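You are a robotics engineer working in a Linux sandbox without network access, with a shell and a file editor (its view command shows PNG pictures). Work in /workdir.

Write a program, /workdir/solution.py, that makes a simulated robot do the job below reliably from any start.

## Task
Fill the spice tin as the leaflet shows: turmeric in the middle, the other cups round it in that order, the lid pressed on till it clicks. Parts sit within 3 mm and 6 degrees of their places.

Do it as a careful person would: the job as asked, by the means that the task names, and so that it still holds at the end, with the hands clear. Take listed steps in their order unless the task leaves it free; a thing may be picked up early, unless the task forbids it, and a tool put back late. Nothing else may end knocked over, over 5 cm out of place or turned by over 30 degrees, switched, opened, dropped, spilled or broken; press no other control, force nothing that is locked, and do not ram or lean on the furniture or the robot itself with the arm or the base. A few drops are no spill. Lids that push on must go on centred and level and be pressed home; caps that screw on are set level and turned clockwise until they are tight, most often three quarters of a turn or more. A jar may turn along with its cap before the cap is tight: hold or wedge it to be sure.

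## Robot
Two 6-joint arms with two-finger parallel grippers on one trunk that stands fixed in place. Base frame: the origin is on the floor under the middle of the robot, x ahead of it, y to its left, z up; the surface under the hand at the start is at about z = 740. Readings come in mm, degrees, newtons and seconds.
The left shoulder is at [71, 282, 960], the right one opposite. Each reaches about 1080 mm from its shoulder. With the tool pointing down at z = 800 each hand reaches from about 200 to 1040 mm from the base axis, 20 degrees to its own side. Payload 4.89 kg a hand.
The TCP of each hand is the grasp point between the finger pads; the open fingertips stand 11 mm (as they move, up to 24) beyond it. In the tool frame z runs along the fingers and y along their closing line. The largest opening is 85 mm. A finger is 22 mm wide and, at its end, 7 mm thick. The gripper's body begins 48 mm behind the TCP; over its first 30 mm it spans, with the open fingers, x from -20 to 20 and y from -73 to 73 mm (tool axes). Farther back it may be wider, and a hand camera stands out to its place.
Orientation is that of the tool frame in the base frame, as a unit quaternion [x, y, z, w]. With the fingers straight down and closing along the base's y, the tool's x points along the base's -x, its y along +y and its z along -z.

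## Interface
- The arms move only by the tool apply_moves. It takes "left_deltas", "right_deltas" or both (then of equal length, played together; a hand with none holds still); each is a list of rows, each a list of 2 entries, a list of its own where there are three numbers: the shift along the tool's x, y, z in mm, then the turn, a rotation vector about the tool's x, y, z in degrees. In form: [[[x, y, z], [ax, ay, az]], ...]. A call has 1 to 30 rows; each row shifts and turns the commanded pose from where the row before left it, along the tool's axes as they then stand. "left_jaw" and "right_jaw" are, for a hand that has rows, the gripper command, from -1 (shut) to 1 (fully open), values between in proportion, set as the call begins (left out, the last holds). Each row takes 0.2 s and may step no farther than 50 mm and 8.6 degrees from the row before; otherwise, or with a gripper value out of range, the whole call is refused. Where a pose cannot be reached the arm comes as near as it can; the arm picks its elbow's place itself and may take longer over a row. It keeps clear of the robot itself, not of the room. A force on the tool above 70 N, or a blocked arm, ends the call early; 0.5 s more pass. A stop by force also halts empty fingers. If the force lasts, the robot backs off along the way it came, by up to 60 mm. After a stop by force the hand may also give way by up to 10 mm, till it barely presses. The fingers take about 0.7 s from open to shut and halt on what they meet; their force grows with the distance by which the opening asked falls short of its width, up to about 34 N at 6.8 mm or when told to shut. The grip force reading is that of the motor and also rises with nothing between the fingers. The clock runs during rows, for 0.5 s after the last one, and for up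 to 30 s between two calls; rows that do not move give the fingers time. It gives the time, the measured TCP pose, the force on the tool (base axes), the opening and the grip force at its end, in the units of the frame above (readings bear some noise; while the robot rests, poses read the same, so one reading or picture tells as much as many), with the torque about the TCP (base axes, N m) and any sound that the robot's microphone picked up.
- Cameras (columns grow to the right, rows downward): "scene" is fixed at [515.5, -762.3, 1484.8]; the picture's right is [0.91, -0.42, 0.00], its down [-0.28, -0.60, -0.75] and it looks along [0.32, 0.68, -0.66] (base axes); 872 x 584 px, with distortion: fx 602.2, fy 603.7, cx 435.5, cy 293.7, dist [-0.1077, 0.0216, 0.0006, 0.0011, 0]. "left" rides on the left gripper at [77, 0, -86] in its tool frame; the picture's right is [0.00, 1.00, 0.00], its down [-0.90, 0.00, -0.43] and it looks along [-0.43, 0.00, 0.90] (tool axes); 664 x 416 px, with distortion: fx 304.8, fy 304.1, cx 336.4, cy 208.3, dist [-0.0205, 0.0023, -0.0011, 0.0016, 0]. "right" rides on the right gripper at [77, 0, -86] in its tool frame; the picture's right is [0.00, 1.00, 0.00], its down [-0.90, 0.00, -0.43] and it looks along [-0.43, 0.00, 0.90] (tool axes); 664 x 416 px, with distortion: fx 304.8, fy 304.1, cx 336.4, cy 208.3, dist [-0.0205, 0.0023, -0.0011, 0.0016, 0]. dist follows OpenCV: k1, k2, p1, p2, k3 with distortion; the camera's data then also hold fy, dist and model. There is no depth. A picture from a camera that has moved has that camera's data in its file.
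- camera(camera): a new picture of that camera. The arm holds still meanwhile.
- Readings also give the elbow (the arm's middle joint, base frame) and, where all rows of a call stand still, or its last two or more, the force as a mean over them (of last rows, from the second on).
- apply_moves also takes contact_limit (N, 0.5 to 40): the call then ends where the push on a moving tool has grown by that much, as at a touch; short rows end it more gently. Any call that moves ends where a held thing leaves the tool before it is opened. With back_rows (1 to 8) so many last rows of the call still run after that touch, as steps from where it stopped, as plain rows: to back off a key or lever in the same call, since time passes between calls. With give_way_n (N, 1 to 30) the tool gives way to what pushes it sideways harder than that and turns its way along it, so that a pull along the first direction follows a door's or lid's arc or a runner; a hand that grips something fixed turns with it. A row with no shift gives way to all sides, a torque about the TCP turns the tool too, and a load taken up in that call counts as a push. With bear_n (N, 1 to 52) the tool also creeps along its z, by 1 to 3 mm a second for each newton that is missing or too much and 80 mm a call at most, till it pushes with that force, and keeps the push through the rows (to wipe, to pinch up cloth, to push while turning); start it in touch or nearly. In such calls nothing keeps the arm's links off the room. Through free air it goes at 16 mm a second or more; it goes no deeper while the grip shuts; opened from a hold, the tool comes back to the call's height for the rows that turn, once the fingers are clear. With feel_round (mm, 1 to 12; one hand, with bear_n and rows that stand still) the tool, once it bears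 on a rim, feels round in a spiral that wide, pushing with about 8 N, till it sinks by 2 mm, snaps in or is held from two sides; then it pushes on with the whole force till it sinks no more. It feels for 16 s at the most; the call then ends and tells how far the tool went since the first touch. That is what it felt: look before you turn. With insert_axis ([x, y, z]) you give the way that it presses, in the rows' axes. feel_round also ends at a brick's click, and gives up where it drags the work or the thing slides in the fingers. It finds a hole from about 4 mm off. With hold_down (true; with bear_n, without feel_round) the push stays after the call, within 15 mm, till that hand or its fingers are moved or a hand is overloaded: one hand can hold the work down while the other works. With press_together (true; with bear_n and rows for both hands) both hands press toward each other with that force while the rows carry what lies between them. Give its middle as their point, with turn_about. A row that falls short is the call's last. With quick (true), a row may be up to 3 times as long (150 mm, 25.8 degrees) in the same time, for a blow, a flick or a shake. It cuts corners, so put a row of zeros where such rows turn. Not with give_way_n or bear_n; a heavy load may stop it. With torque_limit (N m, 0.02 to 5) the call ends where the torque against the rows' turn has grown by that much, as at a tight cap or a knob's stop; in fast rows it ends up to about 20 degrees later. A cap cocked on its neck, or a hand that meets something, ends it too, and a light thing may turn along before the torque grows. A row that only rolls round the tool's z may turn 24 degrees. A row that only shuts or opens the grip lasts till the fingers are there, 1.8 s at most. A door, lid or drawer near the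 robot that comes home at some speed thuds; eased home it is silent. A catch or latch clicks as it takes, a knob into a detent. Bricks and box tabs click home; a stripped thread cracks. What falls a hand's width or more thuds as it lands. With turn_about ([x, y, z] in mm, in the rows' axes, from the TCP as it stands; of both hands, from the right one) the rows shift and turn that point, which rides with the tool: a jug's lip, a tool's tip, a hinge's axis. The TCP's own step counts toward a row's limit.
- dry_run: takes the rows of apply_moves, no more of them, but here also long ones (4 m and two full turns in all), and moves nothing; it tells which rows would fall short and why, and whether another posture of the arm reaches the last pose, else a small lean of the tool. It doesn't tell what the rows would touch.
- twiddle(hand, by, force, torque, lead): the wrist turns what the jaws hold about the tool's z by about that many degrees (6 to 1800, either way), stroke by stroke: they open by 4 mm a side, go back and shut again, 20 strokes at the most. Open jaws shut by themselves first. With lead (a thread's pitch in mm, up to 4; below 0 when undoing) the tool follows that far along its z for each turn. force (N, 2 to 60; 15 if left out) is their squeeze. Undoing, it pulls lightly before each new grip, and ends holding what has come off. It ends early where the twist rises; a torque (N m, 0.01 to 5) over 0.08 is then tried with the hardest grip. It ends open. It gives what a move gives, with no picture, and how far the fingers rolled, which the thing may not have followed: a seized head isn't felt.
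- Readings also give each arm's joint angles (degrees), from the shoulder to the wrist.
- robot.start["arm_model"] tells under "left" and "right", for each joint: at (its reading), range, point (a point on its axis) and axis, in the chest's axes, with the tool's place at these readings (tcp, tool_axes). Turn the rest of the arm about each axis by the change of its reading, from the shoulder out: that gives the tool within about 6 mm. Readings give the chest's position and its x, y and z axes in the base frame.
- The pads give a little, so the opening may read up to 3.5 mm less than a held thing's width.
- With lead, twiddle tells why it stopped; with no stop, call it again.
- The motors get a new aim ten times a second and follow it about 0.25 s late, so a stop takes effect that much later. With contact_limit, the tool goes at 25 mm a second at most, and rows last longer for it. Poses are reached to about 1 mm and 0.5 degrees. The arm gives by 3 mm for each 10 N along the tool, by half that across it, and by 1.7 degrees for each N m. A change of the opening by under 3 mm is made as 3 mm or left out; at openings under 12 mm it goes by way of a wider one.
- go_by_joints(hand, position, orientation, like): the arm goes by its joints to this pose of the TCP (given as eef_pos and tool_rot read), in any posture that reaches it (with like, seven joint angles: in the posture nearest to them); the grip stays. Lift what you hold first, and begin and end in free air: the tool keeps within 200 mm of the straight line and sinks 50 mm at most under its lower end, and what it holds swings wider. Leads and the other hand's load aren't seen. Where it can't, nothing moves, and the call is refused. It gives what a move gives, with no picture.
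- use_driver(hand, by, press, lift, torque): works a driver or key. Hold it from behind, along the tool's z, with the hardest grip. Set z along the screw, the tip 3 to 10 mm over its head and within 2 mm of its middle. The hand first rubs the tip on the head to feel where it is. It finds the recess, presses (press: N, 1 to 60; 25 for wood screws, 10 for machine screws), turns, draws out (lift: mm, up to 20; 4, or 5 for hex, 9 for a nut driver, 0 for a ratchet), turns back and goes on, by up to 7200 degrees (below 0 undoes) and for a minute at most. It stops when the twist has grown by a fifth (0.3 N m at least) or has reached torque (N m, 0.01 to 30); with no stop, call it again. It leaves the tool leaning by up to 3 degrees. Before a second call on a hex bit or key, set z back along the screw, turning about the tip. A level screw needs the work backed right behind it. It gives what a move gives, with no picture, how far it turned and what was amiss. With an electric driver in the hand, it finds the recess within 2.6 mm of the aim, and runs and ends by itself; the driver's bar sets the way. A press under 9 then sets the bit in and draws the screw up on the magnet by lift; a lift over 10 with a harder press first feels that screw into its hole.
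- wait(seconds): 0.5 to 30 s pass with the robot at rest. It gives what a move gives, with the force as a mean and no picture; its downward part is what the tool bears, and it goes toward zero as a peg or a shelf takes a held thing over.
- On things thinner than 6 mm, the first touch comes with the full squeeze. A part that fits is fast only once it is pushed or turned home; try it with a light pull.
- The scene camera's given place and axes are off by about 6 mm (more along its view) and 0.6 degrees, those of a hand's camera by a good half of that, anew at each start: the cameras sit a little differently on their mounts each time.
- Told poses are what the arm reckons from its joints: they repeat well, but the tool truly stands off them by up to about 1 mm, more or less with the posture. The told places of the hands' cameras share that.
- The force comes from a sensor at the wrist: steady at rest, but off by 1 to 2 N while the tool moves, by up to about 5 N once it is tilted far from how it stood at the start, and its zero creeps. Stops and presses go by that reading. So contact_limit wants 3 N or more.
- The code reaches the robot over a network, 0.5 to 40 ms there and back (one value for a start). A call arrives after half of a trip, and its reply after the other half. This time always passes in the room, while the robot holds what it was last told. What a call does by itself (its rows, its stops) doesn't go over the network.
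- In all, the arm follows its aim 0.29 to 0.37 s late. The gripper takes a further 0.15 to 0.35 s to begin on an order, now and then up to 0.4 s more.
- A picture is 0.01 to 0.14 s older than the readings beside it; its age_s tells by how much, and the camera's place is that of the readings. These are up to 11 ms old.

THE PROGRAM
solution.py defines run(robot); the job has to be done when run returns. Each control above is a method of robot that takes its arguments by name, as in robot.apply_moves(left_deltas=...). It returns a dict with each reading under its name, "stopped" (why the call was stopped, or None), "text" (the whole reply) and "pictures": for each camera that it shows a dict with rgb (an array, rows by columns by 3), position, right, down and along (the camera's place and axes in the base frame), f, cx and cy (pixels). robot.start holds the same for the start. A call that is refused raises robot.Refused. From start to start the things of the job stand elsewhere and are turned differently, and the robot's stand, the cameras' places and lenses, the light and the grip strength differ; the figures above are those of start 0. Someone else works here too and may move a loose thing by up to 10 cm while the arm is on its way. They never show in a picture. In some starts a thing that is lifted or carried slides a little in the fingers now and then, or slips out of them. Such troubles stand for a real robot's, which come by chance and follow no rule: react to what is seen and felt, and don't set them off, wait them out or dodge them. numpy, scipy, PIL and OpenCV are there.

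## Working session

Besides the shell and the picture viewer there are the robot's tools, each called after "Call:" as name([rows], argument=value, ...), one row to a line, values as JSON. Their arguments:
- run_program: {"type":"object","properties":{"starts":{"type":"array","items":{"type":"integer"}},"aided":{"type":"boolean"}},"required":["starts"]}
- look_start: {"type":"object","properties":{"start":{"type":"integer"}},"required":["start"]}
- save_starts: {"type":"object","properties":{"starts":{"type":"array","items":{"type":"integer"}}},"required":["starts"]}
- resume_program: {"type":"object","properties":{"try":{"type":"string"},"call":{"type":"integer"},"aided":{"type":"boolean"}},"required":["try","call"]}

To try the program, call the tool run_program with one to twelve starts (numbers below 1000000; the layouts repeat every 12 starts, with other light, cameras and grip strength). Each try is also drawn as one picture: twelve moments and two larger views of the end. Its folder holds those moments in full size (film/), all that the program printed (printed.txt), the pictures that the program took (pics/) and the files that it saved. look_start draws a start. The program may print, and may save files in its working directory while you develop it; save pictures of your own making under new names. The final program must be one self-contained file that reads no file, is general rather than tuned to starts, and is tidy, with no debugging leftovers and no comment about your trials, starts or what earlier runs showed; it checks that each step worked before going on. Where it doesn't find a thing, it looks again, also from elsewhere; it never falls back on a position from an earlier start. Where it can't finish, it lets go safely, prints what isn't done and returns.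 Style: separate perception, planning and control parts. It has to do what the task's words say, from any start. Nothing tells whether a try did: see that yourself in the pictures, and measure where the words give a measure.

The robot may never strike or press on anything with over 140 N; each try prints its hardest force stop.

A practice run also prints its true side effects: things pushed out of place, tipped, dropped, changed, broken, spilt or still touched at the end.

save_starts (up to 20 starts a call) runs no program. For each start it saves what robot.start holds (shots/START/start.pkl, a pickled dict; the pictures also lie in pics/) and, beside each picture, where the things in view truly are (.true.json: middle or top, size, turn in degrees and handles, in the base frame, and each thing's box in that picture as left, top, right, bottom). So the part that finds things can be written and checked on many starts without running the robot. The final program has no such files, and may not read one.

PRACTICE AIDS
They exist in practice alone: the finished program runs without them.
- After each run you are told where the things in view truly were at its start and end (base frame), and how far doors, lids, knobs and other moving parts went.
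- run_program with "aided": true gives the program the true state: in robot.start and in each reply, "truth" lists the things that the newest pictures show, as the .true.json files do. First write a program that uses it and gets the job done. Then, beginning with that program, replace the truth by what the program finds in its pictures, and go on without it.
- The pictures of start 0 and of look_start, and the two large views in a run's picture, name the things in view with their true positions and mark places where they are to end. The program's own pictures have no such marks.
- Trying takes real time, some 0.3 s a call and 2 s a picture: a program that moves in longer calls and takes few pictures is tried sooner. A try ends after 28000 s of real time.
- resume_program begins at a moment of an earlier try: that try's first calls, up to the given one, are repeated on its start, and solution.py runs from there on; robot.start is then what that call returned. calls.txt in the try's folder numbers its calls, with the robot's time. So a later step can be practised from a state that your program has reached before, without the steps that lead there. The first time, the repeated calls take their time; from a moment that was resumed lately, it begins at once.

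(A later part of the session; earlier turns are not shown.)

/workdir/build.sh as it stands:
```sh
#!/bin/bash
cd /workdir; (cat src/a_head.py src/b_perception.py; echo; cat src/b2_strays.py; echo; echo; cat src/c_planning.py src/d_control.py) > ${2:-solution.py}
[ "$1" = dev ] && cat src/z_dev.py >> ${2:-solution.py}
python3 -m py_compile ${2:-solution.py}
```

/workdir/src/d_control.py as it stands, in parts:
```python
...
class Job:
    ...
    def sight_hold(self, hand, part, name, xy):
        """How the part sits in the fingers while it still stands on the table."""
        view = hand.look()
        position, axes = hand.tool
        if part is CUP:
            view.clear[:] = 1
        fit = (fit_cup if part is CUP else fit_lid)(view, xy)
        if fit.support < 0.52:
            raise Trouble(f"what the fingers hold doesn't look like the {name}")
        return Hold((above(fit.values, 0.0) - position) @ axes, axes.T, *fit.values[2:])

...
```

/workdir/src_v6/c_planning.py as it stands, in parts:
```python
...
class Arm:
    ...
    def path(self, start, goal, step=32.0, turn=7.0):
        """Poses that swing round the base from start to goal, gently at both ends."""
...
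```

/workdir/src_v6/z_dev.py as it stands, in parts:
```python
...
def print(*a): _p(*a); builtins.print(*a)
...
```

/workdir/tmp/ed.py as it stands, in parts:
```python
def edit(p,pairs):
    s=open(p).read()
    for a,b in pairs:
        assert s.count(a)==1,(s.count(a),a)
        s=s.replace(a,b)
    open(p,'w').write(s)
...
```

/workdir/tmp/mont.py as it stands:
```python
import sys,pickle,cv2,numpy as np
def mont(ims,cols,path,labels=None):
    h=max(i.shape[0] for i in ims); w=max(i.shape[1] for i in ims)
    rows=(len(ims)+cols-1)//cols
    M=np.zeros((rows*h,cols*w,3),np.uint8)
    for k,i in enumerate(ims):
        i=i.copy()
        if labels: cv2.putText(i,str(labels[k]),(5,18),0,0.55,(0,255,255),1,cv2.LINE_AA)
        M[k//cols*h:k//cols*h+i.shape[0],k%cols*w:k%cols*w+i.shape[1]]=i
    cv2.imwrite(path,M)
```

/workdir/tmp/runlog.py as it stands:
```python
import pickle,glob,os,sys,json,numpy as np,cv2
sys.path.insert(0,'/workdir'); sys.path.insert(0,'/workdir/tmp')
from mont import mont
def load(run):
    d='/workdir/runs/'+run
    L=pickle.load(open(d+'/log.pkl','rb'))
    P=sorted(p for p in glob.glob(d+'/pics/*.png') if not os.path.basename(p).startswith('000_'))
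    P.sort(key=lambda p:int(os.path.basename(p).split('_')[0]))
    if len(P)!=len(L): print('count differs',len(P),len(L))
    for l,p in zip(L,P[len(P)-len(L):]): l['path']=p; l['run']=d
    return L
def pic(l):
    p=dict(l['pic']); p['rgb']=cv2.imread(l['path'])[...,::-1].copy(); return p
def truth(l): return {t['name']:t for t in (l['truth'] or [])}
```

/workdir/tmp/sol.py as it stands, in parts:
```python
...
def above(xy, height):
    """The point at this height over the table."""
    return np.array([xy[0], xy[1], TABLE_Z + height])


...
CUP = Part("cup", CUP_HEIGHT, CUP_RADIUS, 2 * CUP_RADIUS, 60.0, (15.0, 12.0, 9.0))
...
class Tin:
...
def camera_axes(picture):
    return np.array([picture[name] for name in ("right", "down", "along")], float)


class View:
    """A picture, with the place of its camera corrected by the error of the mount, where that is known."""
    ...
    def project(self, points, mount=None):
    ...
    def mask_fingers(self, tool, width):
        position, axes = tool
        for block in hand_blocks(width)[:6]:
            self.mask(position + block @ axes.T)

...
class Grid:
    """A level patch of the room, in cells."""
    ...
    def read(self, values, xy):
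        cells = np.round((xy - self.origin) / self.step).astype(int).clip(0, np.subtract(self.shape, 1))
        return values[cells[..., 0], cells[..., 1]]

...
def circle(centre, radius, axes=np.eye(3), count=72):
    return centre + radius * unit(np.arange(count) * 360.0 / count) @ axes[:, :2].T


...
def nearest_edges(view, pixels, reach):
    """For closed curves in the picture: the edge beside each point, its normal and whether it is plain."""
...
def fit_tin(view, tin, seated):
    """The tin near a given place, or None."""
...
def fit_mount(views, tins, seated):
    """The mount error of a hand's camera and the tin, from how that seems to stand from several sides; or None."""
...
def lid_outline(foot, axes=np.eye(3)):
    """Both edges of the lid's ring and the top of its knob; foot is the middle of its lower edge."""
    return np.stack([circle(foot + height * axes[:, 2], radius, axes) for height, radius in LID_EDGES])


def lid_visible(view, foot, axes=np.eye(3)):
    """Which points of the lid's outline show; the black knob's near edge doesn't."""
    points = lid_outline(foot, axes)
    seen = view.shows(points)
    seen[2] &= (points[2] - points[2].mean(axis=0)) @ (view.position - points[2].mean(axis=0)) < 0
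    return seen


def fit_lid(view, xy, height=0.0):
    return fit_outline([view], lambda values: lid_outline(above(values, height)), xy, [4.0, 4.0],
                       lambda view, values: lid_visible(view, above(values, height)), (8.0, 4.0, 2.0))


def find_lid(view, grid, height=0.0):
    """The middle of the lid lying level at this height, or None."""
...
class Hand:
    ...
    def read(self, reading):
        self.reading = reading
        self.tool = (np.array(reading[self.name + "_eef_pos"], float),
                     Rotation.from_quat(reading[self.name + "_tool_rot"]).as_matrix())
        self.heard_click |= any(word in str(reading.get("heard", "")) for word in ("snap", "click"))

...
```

Call:
run_program(starts=[50004,50101,50210,50307,50404,50501,50610,50707,50804,50901,51010,51107])

```text
start 50004: the program ran to its end; ended at 385 s after 210 calls; force stops 0; side effects: none; picture: runs/022_start50004/film.png
truly, at the start (base frame, mm): spice tin middle [898.0, -80.0, 764.0], turned -90.0 degrees; turmeric cup middle [613.0, 19.0, 759.0], turned 104.0 degrees; chilli cup middle [1081.0, 190.0, 759.0], turned 128.0 degrees; salt cup middle [822.0, 225.0, 759.0], turned -125.0 degrees; mustard cup middle [757.0, 300.0, 759.0], turned 177.0 degrees; lentil cup middle [742.0, -92.0, 759.0], turned 175.0 degrees; fennel cup middle [905.0, 185.0, 759.0], turned -44.0 degrees; cumin cup middle [728.0, 231.0, 759.0], turned 5.0 degrees; spice tin lid middle [726.0, -352.0, 757.0], turned 107.0 degrees
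truly, at the end (base frame, mm): spice tin middle [898.0, -80.0, 764.0], turned -90.0 degrees; turmeric cup middle [898.0, -80.0, 764.0], turned 87.0 degrees; chilli cup middle [959.0, -80.0, 764.0], turned 156.0 degrees; salt cup middle [929.0, -132.0, 764.0], turned -110.0 degrees; mustard cup middle [868.0, -133.0, 764.0], turned 164.0 degrees; lentil cup middle [838.0, -81.0, 764.0], turned -37.0 degrees; fennel cup middle [867.0, -29.0, 764.0], turned -103.0 degrees; cumin cup middle [928.0, -29.0, 764.0], turned 29.0 degrees; spice tin lid middle [898.0, -80.0, 796.0], turned 124.0 degrees
The tin is filled and its lid has clicked.

start 50101: the program ran to its end; ended at 388 s after 211 calls; force stops 0; side effects: none; picture: runs/022_start50101/film.png
truly, at the start (base frame, mm): spice tin middle [801.0, 5.0, 764.0], turned -88.0 degrees; turmeric cup middle [691.0, 251.0, 759.0], turned -127.0 degrees; chilli cup middle [1008.0, -78.0, 759.0], turned -99.0 degrees; salt cup middle [792.0, 313.0, 759.0], turned 48.0 degrees; mustard cup middle [954.0, 308.0, 759.0], turned 172.0 degrees; lentil cup middle [950.0, 117.0, 759.0], turned -64.0 degrees; fennel cup middle [849.0, 400.0, 759.0], turned -162.0 degrees; cumin cup middle [775.0, 157.0, 759.0], turned 166.0 degrees; spice tin lid middle [907.0, -331.0, 757.0], turned -75.0 degrees
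truly, at the end (base frame, mm): spice tin middle [801.0, 5.0, 764.0], turned -88.0 degrees; turmeric cup middle [801.0, 5.0, 764.0], turned -142.0 degrees; chilli cup middle [861.0, 8.0, 764.0], turned -147.0 degrees; salt cup middle [833.0, -45.0, 764.0], turned -24.0 degrees; mustard cup middle [772.0, -48.0, 764.0], turned -165.0 degrees; lentil cup middle [741.0, 2.0, 764.0], turned 0.0 degrees; fennel cup middle [768.0, 55.0, 764.0], turned -60.0 degrees; cumin cup middle [828.0, 59.0, 764.0], turned -98.0 degrees; spice tin lid middle [801.0, 5.0, 796.0], turned -52.0 degrees
mustard: the cup has left the fingers
The tin is filled and its lid has clicked.

start 50210: the program ran to its end; ended at 466 s after 250 calls; force stops 0; side effects: none; picture: runs/022_start50210/film.png
truly, at the start (base frame, mm): spice tin middle [790.0, -45.0, 764.0], turned 178.0 degrees; turmeric cup middle [723.0, 122.0, 759.0], turned 168.0 degrees; chilli cup middle [850.0, 406.0, 759.0], turned 151.0 degrees; salt cup middle [924.0, 293.0, 759.0], turned -58.0 degrees; mustard cup middle [877.0, 174.0, 759.0], turned -28.0 degrees; lentil cup middle [1017.0, -18.0, 759.0], turned -173.0 degrees; fennel cup middle [1050.0, 95.0, 759.0], turned -62.0 degrees; cumin cup middle [770.0, 250.0, 759.0], turned -116.0 degrees; spice tin lid middle [761.0, -315.0, 757.0], turned 46.0 degrees
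truly, at the end (base frame, mm): spice tin middle [790.0, -45.0, 764.0], turned 178.0 degrees; turmeric cup middle [790.0, -45.0, 764.0], turned 165.0 degrees; chilli cup middle [843.0, -17.0, 764.0], turned 154.0 degrees; salt cup middle [841.0, -78.0, 764.0], turned -102.0 degrees; mustard cup middle [787.0, -105.0, 764.0], turned -120.0 degrees; lentil cup middle [737.0, -72.0, 764.0], turned -173.0 degrees; fennel cup middle [739.0, -13.0, 764.0], turned -25.0 degrees; cumin cup middle [793.0, 15.0, 764.0], turned -96.0 degrees; spice tin lid middle [790.0, -45.0, 796.0], turned 66.0 degrees
turmeric: the cup has left the fingers
turmeric: the cup has left the fingers
cumin: the cup has left the fingers
The tin is filled and its lid has clicked.

start 50307: the program ran to its end; ended at 468 s after 249 calls; force stops 0; side effects: none; picture: runs/022_start50307/film.png
truly, at the start (base frame, mm): spice tin middle [855.0, -62.0, 764.0], turned -88.0 degrees; turmeric cup middle [708.0, 219.0, 759.0], turned 180.0 degrees; chilli cup middle [997.0, 83.0, 759.0], turned -4.0 degrees; salt cup middle [807.0, 375.0, 759.0], turned -40.0 degrees; mustard cup middle [950.0, 316.0, 759.0], turned 54.0 degrees; lentil cup middle [803.0, 85.0, 759.0], turned 71.0 degrees; fennel cup middle [807.0, 172.0, 759.0], turned -62.0 degrees; cumin cup middle [888.0, 123.0, 759.0], turned -120.0 degrees; spice tin lid middle [794.0, -371.0, 757.0], turned -30.0 degrees
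truly, at the end (base frame, mm): spice tin middle [856.0, -62.0, 764.0], turned -88.0 degrees; turmeric cup middle [856.0, -63.0, 764.0], turned 160.0 degrees; chilli cup middle [915.0, -60.0, 764.0], turned 0.0 degrees; salt cup middle [887.0, -113.0, 764.0], turned -33.0 degrees; mustard cup middle [827.0, -116.0, 764.0], turned -124.0 degrees; lentil cup middle [796.0, -64.0, 764.0], turned -27.0 degrees; fennel cup middle [824.0, -11.0, 764.0], turned 50.0 degrees; cumin cup middle [884.0, -9.0, 764.0], turned -129.0 degrees; spice tin lid middle [856.0, -62.0, 796.0], turned -6.0 degrees
mustard: the cup has left the fingers
lentil: the cup has left the fingers
cumin: the fingers didn't close on the cumin
The tin is filled and its lid has clicked.

start 50404: the program ran to its end; ended at 347 s after 197 calls; force stops 0; side effects: none; picture: runs/022_start50404/film.png
truly, at the start (base frame, mm): spice tin middle [858.0, 84.0, 764.0], turned -98.0 degrees; turmeric cup middle [656.0, 93.0, 759.0], turned -173.0 degrees; chilli cup middle [655.0, 304.0, 759.0], turned 60.0 degrees; salt cup middle [909.0, 276.0, 759.0], turned -31.0 degrees; mustard cup middle [801.0, 318.0, 759.0], turned 88.0 degrees; lentil cup middle [1020.0, 324.0, 759.0], turned -20.0 degrees; fennel cup middle [880.0, 417.0, 759.0], turned -122.0 degrees; cumin cup middle [628.0, 199.0, 759.0], turned 107.0 degrees; spice tin lid middle [886.0, -224.0, 757.0], turned -117.0 degrees
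truly, at the end (base frame, mm): spice tin middle [858.0, 84.0, 764.0], turned -98.0 degrees; turmeric cup middle [859.0, 84.0, 764.0], turned -168.0 degrees; chilli cup middle [917.0, 76.0, 764.0], turned 49.0 degrees; salt cup middle [881.0, 28.0, 764.0], turned -111.0 degrees; mustard cup middle [821.0, 36.0, 764.0], turned -52.0 degrees; lentil cup middle [799.0, 93.0, 764.0], turned -32.0 degrees; fennel cup middle [835.0, 140.0, 764.0], turned -34.0 degrees; cumin cup middle [895.0, 131.0, 764.0], turned 167.0 degrees; spice tin lid middle [858.0, 84.0, 796.0], turned -97.0 degrees
The tin is filled and its lid has clicked.

start 50501: the program ran to its end; ended at 383 s after 205 calls; force stops 0; side effects: none; picture: runs/022_start50501/film.png
truly, at the start (base frame, mm): spice tin middle [774.0, 4.0, 764.0], turned -89.0 degrees; turmeric cup middle [661.0, 231.0, 759.0], turned 142.0 degrees; chilli cup middle [925.0, -88.0, 759.0], turned -101.0 degrees; salt cup middle [965.0, 149.0, 759.0], turned 55.0 degrees; mustard cup middle [771.0, 166.0, 759.0], turned -109.0 degrees; lentil cup middle [643.0, 342.0, 759.0], turned 76.0 degrees; fennel cup middle [862.0, 264.0, 759.0], turned -59.0 degrees; cumin cup middle [873.0, 450.0, 759.0], turned -167.0 degrees; spice tin lid middle [710.0, -308.0, 757.0], turned 178.0 degrees
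truly, at the end (base frame, mm): spice tin middle [774.0, 4.0, 764.0], turned -89.0 degrees; turmeric cup middle [774.0, 4.0, 764.0], turned 126.0 degrees; chilli cup middle [834.0, 5.0, 764.0], turned -93.0 degrees; salt cup middle [804.0, -47.0, 764.0], turned -9.0 degrees; mustard cup middle [744.0, -48.0, 764.0], turned 127.0 degrees; lentil cup middle [714.0, 4.0, 764.0], turned -116.0 degrees; fennel cup middle [743.0, 57.0, 764.0], turned 45.0 degrees; cumin cup middle [804.0, 57.0, 764.0], turned -119.0 degrees; spice tin lid middle [774.0, 4.0, 796.0], turned -163.0 degrees
mustard: the fingers didn't close on the mustard
The tin is filled and its lid has clicked.

start 50610: the program ran to its end; ended at 384 s after 207 calls; force stops 0; side effects: none; picture: runs/022_start50610/film.png
truly, at the start (base frame, mm): spice tin middle [835.0, 0.0, 764.0], turned -90.0 degrees; turmeric cup middle [812.0, 220.0, 759.0], turned -53.0 degrees; chilli cup middle [982.0, 23.0, 759.0], turned -14.0 degrees; salt cup middle [980.0, 186.0, 759.0], turned 53.0 degrees; mustard cup middle [673.0, -25.0, 759.0], turned 121.0 degrees; lentil cup middle [655.0, 79.0, 759.0], turned -128.0 degrees; fennel cup middle [927.0, 338.0, 759.0], turned -67.0 degrees; cumin cup middle [686.0, 225.0, 759.0], turned -85.0 degrees; spice tin lid middle [754.0, -251.0, 757.0], turned 11.0 degrees
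truly, at the end (base frame, mm): spice tin middle [835.0, 0.0, 764.0], turned -90.0 degrees; turmeric cup middle [835.0, 0.0, 764.0], turned -69.0 degrees; chilli cup middle [895.0, 0.0, 764.0], turned -5.0 degrees; salt cup middle [865.0, -52.0, 764.0], turned -11.0 degrees; mustard cup middle [805.0, -51.0, 764.0], turned 17.0 degrees; lentil cup middle [775.0, 0.0, 764.0], turned 5.0 degrees; fennel cup middle [806.0, 53.0, 764.0], turned -141.0 degrees; cumin cup middle [866.0, 52.0, 764.0], turned -21.0 degrees; spice tin lid middle [835.0, 0.0, 796.0], turned 27.0 degrees
fennel: the fingers didn't close on the fennel
The tin is filled and its lid has clicked.

start 50707: the program ran to its end; ended at 378 s after 210 calls; force stops 0; side effects: none; picture: runs/022_start50707/film.png
truly, at the start (base frame, mm): spice tin middle [874.0, 20.0, 764.0], turned -92.0 degrees; turmeric cup middle [929.0, 198.0, 759.0], turned -135.0 degrees; chilli cup middle [715.0, 372.0, 759.0], turned -172.0 degrees; salt cup middle [1004.0, 356.0, 759.0], turned 42.0 degrees; mustard cup middle [768.0, 274.0, 759.0], turned -14.0 degrees; lentil cup middle [922.0, 298.0, 759.0], turned 154.0 degrees; fennel cup middle [844.0, 295.0, 759.0], turned 112.0 degrees; cumin cup middle [1022.0, -43.0, 759.0], turned -69.0 degrees; spice tin lid middle [904.0, -273.0, 757.0], turned -120.0 degrees
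truly, at the end (base frame, mm): spice tin middle [874.0, 20.0, 764.0], turned -92.0 degrees; turmeric cup middle [874.0, 20.0, 764.0], turned -147.0 degrees; chilli cup middle [934.0, 18.0, 764.0], turned 163.0 degrees; salt cup middle [902.0, -33.0, 764.0], turned -38.0 degrees; mustard cup middle [842.0, -31.0, 764.0], turned -145.0 degrees; lentil cup middle [814.0, 23.0, 764.0], turned 136.0 degrees; fennel cup middle [845.0, 73.0, 764.0], turned -148.0 degrees; cumin cup middle [906.0, 71.0, 764.0], turned -58.0 degrees; spice tin lid middle [874.0, 20.0, 796.0], turned -101.0 degrees
fennel: the cup has left the fingers
The tin is filled and its lid has clicked.

start 50804: the program ran to its end; ended at 378 s after 208 calls; force stops 0; side effects: none; picture: runs/022_start50804/film.png
truly, at the start (base frame, mm): spice tin middle [868.0, -38.0, 764.0], turned -72.0 degrees; turmeric cup middle [648.0, 181.0, 759.0], turned 140.0 degrees; chilli cup middle [699.0, 367.0, 759.0], turned 3.0 degrees; salt cup middle [938.0, 290.0, 759.0], turned -25.0 degrees; mustard cup middle [694.0, 55.0, 759.0], turned 45.0 degrees; lentil cup middle [753.0, 254.0, 759.0], turned -5.0 degrees; fennel cup middle [966.0, 396.0, 759.0], turned 2.0 degrees; cumin cup middle [738.0, 179.0, 759.0], turned 23.0 degrees; spice tin lid middle [773.0, -356.0, 757.0], turned 140.0 degrees
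truly, at the end (base frame, mm): spice tin middle [868.0, -37.0, 764.0], turned -72.0 degrees; turmeric cup middle [868.0, -37.0, 764.0], turned 119.0 degrees; chilli cup middle [925.0, -19.0, 764.0], turned -6.0 degrees; salt cup middle [913.0, -77.0, 764.0], turned -84.0 degrees; mustard cup middle [856.0, -96.0, 764.0], turned -96.0 degrees; lentil cup middle [811.0, -56.0, 764.0], turned 162.0 degrees; fennel cup middle [824.0, 3.0, 764.0], turned -54.0 degrees; cumin cup middle [881.0, 22.0, 764.0], turned 15.0 degrees; spice tin lid middle [868.0, -37.0, 796.0], turned 160.0 degrees
salt: the fingers didn't close on the salt
The tin is filled and its lid has clicked.

start 50901: the program ran to its end; ended at 349 s after 198 calls; force stops 0; side effects: none; picture: runs/022_start50901/film.png
truly, at the start (base frame, mm): spice tin middle [661.0, 107.0, 764.0], turned -161.0 degrees; turmeric cup middle [884.0, 323.0, 759.0], turned -120.0 degrees; chilli cup middle [977.0, 385.0, 759.0], turned 158.0 degrees; salt cup middle [780.0, 365.0, 759.0], turned -29.0 degrees; mustard cup middle [847.0, 181.0, 759.0], turned 12.0 degrees; lentil cup middle [619.0, 276.0, 759.0], turned 76.0 degrees; fennel cup middle [1010.0, 113.0, 759.0], turned 8.0 degrees; cumin cup middle [950.0, 197.0, 759.0], turned 13.0 degrees; spice tin lid middle [803.0, -265.0, 757.0], turned 158.0 degrees
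truly, at the end (base frame, mm): spice tin middle [661.0, 107.0, 764.0], turned -161.0 degrees; turmeric cup middle [662.0, 107.0, 764.0], turned -140.0 degrees; chilli cup middle [720.0, 95.0, 764.0], turned 133.0 degrees; salt cup middle [681.0, 50.0, 764.0], turned -117.0 degrees; mustard cup middle [622.0, 62.0, 764.0], turned -121.0 degrees; lentil cup middle [603.0, 118.0, 764.0], turned -176.0 degrees; fennel cup middle [642.0, 164.0, 764.0], turned -33.0 degrees; cumin cup middle [700.0, 153.0, 764.0], turned 64.0 degrees; spice tin lid middle [661.0, 107.0, 796.0], turned -170.0 degrees
The tin is filled and its lid has clicked.

start 51010: the program ran to its end; ended at 386 s after 215 calls; force stops 0; side effects: none; picture: runs/022_start51010/film.png
truly, at the start (base frame, mm): spice tin middle [839.0, 113.0, 764.0], turned -89.0 degrees; turmeric cup middle [740.0, 363.0, 759.0], turned 31.0 degrees; chilli cup middle [577.0, 145.0, 759.0], turned -92.0 degrees; salt cup middle [834.0, 394.0, 759.0], turned -3.0 degrees; mustard cup middle [1024.0, 442.0, 759.0], turned -102.0 degrees; lentil cup middle [1057.0, 366.0, 759.0], turned -5.0 degrees; fennel cup middle [941.0, 399.0, 759.0], turned 36.0 degrees; cumin cup middle [910.0, 288.0, 759.0], turned -97.0 degrees; spice tin lid middle [850.0, -176.0, 757.0], turned 144.0 degrees
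truly, at the end (base frame, mm): spice tin middle [839.0, 113.0, 764.0], turned -89.0 degrees; turmeric cup middle [838.0, 114.0, 764.0], turned 7.0 degrees; chilli cup middle [899.0, 114.0, 764.0], turned -99.0 degrees; salt cup middle [870.0, 61.0, 764.0], turned -79.0 degrees; mustard cup middle [810.0, 60.0, 764.0], turned -26.0 degrees; lentil cup middle [778.0, 113.0, 764.0], turned -9.0 degrees; fennel cup middle [808.0, 165.0, 764.0], turned 131.0 degrees; cumin cup middle [868.0, 166.0, 764.0], turned -37.0 degrees; spice tin lid middle [839.0, 113.0, 796.0], turned 165.0 degrees
chilli: the fingers met something over the chilli
lid: what the fingers hold doesn't look like the lid
The tin is filled and its lid has clicked.

start 51107: the program ran to its end; ended at 355 s after 198 calls; force stops 0; side effects: none; picture: runs/022_start51107/film.png
truly, at the start (base frame, mm): spice tin middle [754.0, -51.0, 764.0], turned -86.0 degrees; turmeric cup middle [807.0, 188.0, 759.0], turned -89.0 degrees; chilli cup middle [629.0, 264.0, 759.0], turned -45.0 degrees; salt cup middle [953.0, 330.0, 759.0], turned 150.0 degrees; mustard cup middle [738.0, 293.0, 759.0], turned -113.0 degrees; lentil cup middle [980.0, 221.0, 759.0], turned -13.0 degrees; fennel cup middle [695.0, 151.0, 759.0], turned 125.0 degrees; cumin cup middle [944.0, 59.0, 759.0], turned 111.0 degrees; spice tin lid middle [851.0, -307.0, 757.0], turned 69.0 degrees
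truly, at the end (base frame, mm): spice tin middle [754.0, -51.0, 764.0], turned -86.0 degrees; turmeric cup middle [755.0, -51.0, 764.0], turned -105.0 degrees; chilli cup middle [814.0, -47.0, 764.0], turned -69.0 degrees; salt cup middle [788.0, -101.0, 764.0], turned 81.0 degrees; mustard cup middle [728.0, -105.0, 764.0], turned 123.0 degrees; lentil cup middle [695.0, -54.0, 764.0], turned -22.0 degrees; fennel cup middle [722.0, 0.0, 764.0], turned -158.0 degrees; cumin cup middle [781.0, 4.0, 764.0], turned 90.0 degrees; spice tin lid middle [754.0, -51.0, 796.0], turned 89.0 degrees
The tin is filled and its lid has clicked.
```

```bash
cd /workdir && ls runs/022_start51010/pics/*.png | xargs -n1 basename | sed 's/.png//' | tr '\n' ' ' | cut -c1-900; python3 - <<'EOF'
import sys,glob,os,cv2; sys.path.insert(0,'/workdir/tmp')
from mont import mont
P=sorted(glob.glob('/workdir/runs/022_start51010/pics/*.png'),key=lambda p:int(os.path.basename(p).split('_')[0]))
S=[i for i,p in enumerate(P) if 'scene' in p]
sel=P[S[4]:S[4]+4]+P[S[-2]:S[-2]+3]+P[S[-1]+2:S[-1]+3]
mont([cv2.resize(cv2.imread(p),(400,256)) for p in sel],4,'/workdir/tmp/m.png',[os.path.basename(p)[:-4] for p in sel])
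EOF
```

```text
000_left 000_right 000_scene 004_scene 007_left 009_left 012_left 018_right 020_right 023_right 027_scene 028_scene 030_left 035_left 039_left 043_left 050_left 054_scene 057_left 063_scene 065_left 070_left 074_left 078_left 085_left 089_scene 091_left 096_left 099_left 103_left 110_left 114_scene 116_left 121_left 126_left 129_left 136_left 140_scene 142_left 147_left 150_left 153_left 160_left 163_scene 165_left 169_left 173_left 176_left 182_left 186_scene 188_left 192_left 196_left 199_left 205_left 209_scene 211_right 215_right 220_scene 222_right 226_right 229_right 233_right 
```

View /workdir/tmp/m.png

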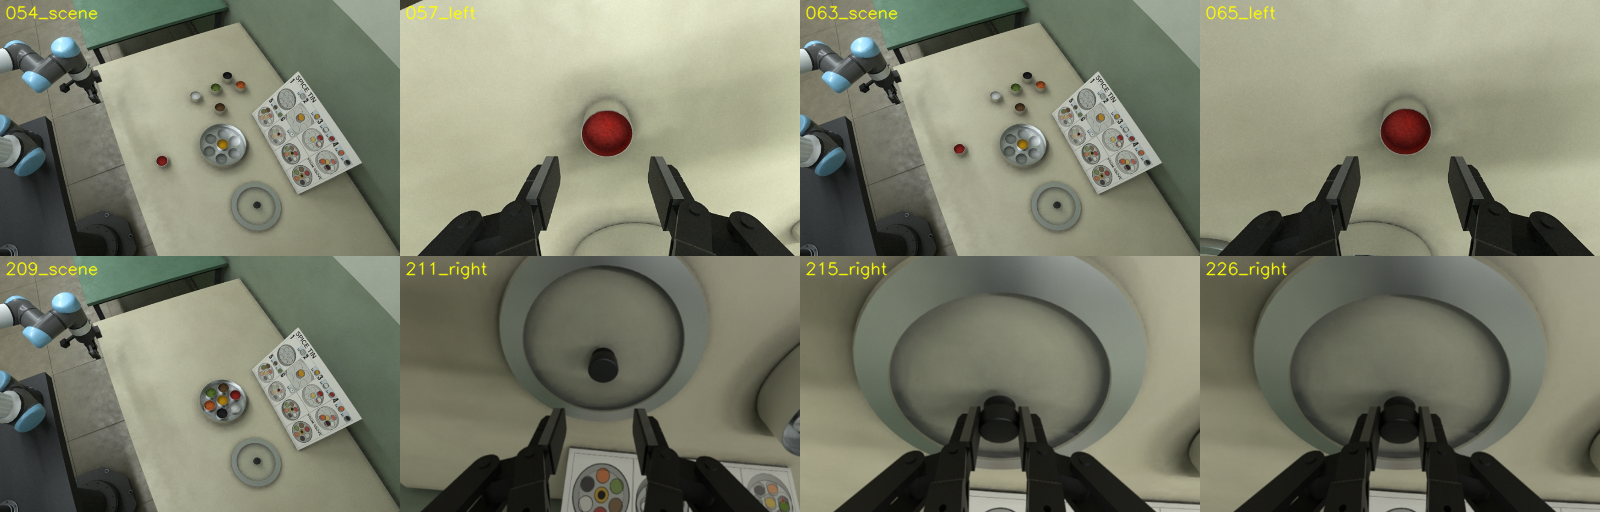

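```bash
cd /workdir && cat > tmp/l1.py <<'EOF'
import sys; sys.path.insert(0,'/workdir/tmp')
from runlog import *
from sol import *
import re
R=[]
for d in sorted(glob.glob('/workdir/runs/01[2-9]*')):
    if not os.path.exists(d+'/log.pkl'): continue
    L=pickle.load(open(d+'/log.pkl','rb')); txt=open(d+'/dev.txt').read()
    for l in L:
        if 'sight_hold' in l['who']:
            m=re.search(r'#%d fit_(lid|cup) .* sup ([\d.]+)/(\d+)'%l['n'],txt)
            if m: R.append((m[1],float(m[2]),int(m[3]),os.path.basename(d)))
for k in('lid','cup'):
    S=sorted(r for r in R if r[0]==k); print(k,len(S),'median',S[len(S)//2][1],[(r[1],r[3][-3:]) for r in S[:10]])
# supports of the lid's search fit, right and wrong
for d in sorted(glob.glob('/workdir/runs/01[5-7]*')):
    L=pickle.load(open(d+'/log.pkl','rb')); txt=open(d+'/dev.txt').read()
    for l in L:
        t=truth(l).get('spice tin lid')
        if 'pick' in l['who'] and t and (t['tilt']>3 or t['centre'][2]>760) and l['cam']!='scene' and len(l['world']['seated'])==7:
            print(os.path.basename(d),t['centre'],t['tilt'],re.findall(r'#%d fit_lid .* sup (\S+)'%l['n'],txt))
d='/workdir/runs/022_start51010/pics/'
def V(n,mount=None):
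    j=json.load(open(d+n+'.json')); j['rgb']=cv2.imread(d+n+'.png')[...,::-1].copy(); return j
for n in('211_right','215_right','226_right'):
    v=View(V(n),None,View(V('018_right'),None).table_colour); f=fit_lid(v,np.array([850.,-176])); print(n,f,v.table_colour,np.median(v.rgb))
EOF
./build.sh plain tmp/sol.py; python3 tmp/l1.py
```

```text
lid 48 median 0.91 [(0.61, '166'), (0.68, '151'), (0.7, '166'), (0.71, '180'), (0.75, '192'), (0.76, '148'), (0.77, '142'), (0.78, '172'), (0.79, '145'), (0.81, '122')]
cup 372 median 0.85 [(0.41, '153'), (0.42, '153'), (0.43, '153'), (0.45, '153'), (0.46, '153'), (0.46, '153'), (0.47, '153'), (0.47, '166'), (0.48, '153'), (0.48, '153')]
017_start165 [770.0, -51.0, 782.0] 14 ['0.35/53', '0.28/44']
017_start170 [781.0, -187.0, 785.0] 16 ['0.24/37']
211_right Fit(values=array([ 852.85924735, -177.70354316]), support=np.float64(0.9401197604790419), count=157) [120.68418 120.89261 103.73548] 96.0
215_right Fit(values=array([ 852.52950495, -178.14366437]), support=np.float64(0.8081395348837209), count=139) [120.68418 120.89261 103.73548] 112.0
226_right Fit(values=array([ 852.37803999, -178.28561833]), support=np.float64(0.813953488372093), count=140) [120.68418 120.89261 103.73548] 102.0
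```

```bash
cd /workdir && cat > tmp/l2.py <<'EOF'
import sys; sys.path.insert(0,'/workdir/tmp')
from runlog import *
from sol import *
np.set_printoptions(precision=2,suppress=True)
d='/workdir/runs/022_start51010/pics/'
E=np.array([[0,1,0],[-.9026,0,-.4305],[-.4305,0,.9026]])
def V(n,w,mount=None,tc=None):
    j=json.load(open(d+n+'.json')); j['rgb']=cv2.imread(d+n+'.png')[...,::-1].copy()
    ax=camera_axes(j).T@E; v=View(j,mount,tc); v.mask_fingers((np.array(j['position'])-ax@[77,0,-86],ax),w); return v
tc=V('018_right',85).table_colour; vs=[V(n,85,None,tc) for n in('018_right','020_right','023_right')]
t=Tin(np.array([839.,113]),1.); tins=[fit_tin(v,t,[]) for v in vs]; mount,tin=fit_mount(vs,tins,[]); print(mount,tin)
ims=[]
for a,b in(('211_right','215_right'),('222_right','226_right')):
    seen=find_lid(V(a,48,mount,tc),Grid(np.array([850.,-176]),230.,1.5)); v=V(b,27.6,mount,tc); f=fit_lid(v,seen); print(seen,f)
    im=v.rgb[...,::-1].astype(np.uint8).copy(); foot=above(f.values,0); px=v.project(lid_outline(foot)); e,n,pl=nearest_edges(v,px,2.); vis=lid_visible(v,foot).ravel()
    ok=pl&(np.abs(((px.reshape(-1,2)-e)*n).sum(-1))<1.2)
    for q,o,s,p in zip(px.reshape(-1,2),ok,vis,pl):
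        if s: cv2.circle(im,tuple(np.round(q).astype(int).tolist()),2,(0,255,0) if o else (0,0,255) if p else (255,0,0),-1)
    ims.append(im)
mont(ims,2,'/workdir/tmp/m.png',['215','226'])
EOF
python3 tmp/l2.py
```

```text
[ 2.44 -1.51 -0.57 -0.02  0.   -0.  ] Tin(xy=array([839.52, 113.16]), yaw=np.float64(0.5345303339417296), rise=0.0)
[ 850.88 -175.51] Fit(values=array([ 850.78, -175.92]), support=np.float64(0.5338983050847458), count=63)
[ 850.42 -175.7 ] Fit(values=array([ 850.69, -176.07]), support=np.float64(0.5555555555555556), count=65)
```

View /workdir/tmp/m.png

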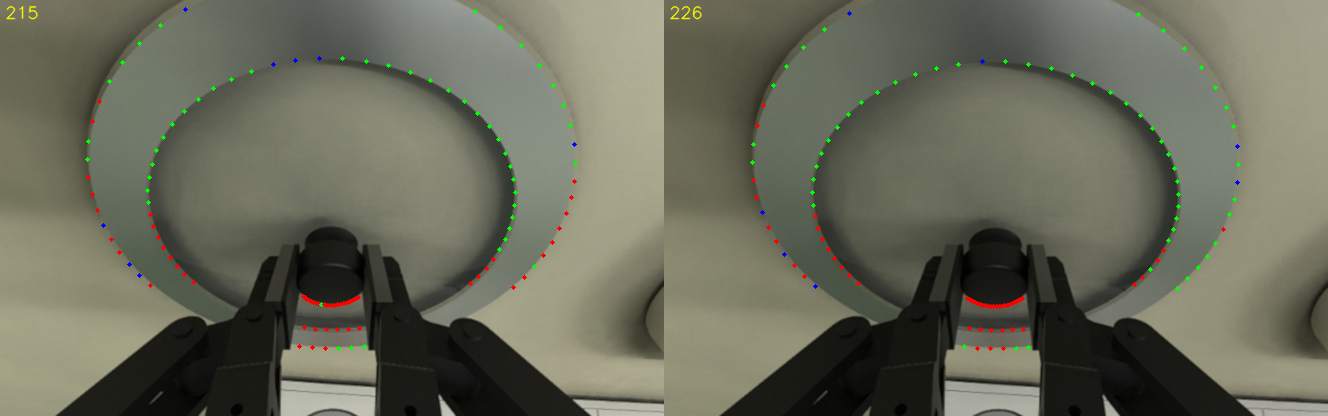

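```bash
cd /workdir && python3 - <<'EOF'
import sys; sys.path.insert(0,'/workdir/tmp')
from ed import *
edit('src/d_control.py',[('if fit.support < 0.52:','if fit.support < (0.52 if part is CUP else 0.3):')])
EOF
./build.sh; diff tmp/sol.py solution.py; cp -r src src_v7
```

```text
1386c1386
<         if fit.support < 0.52:
---
>         if fit.support < (0.52 if part is CUP else 0.3):
```

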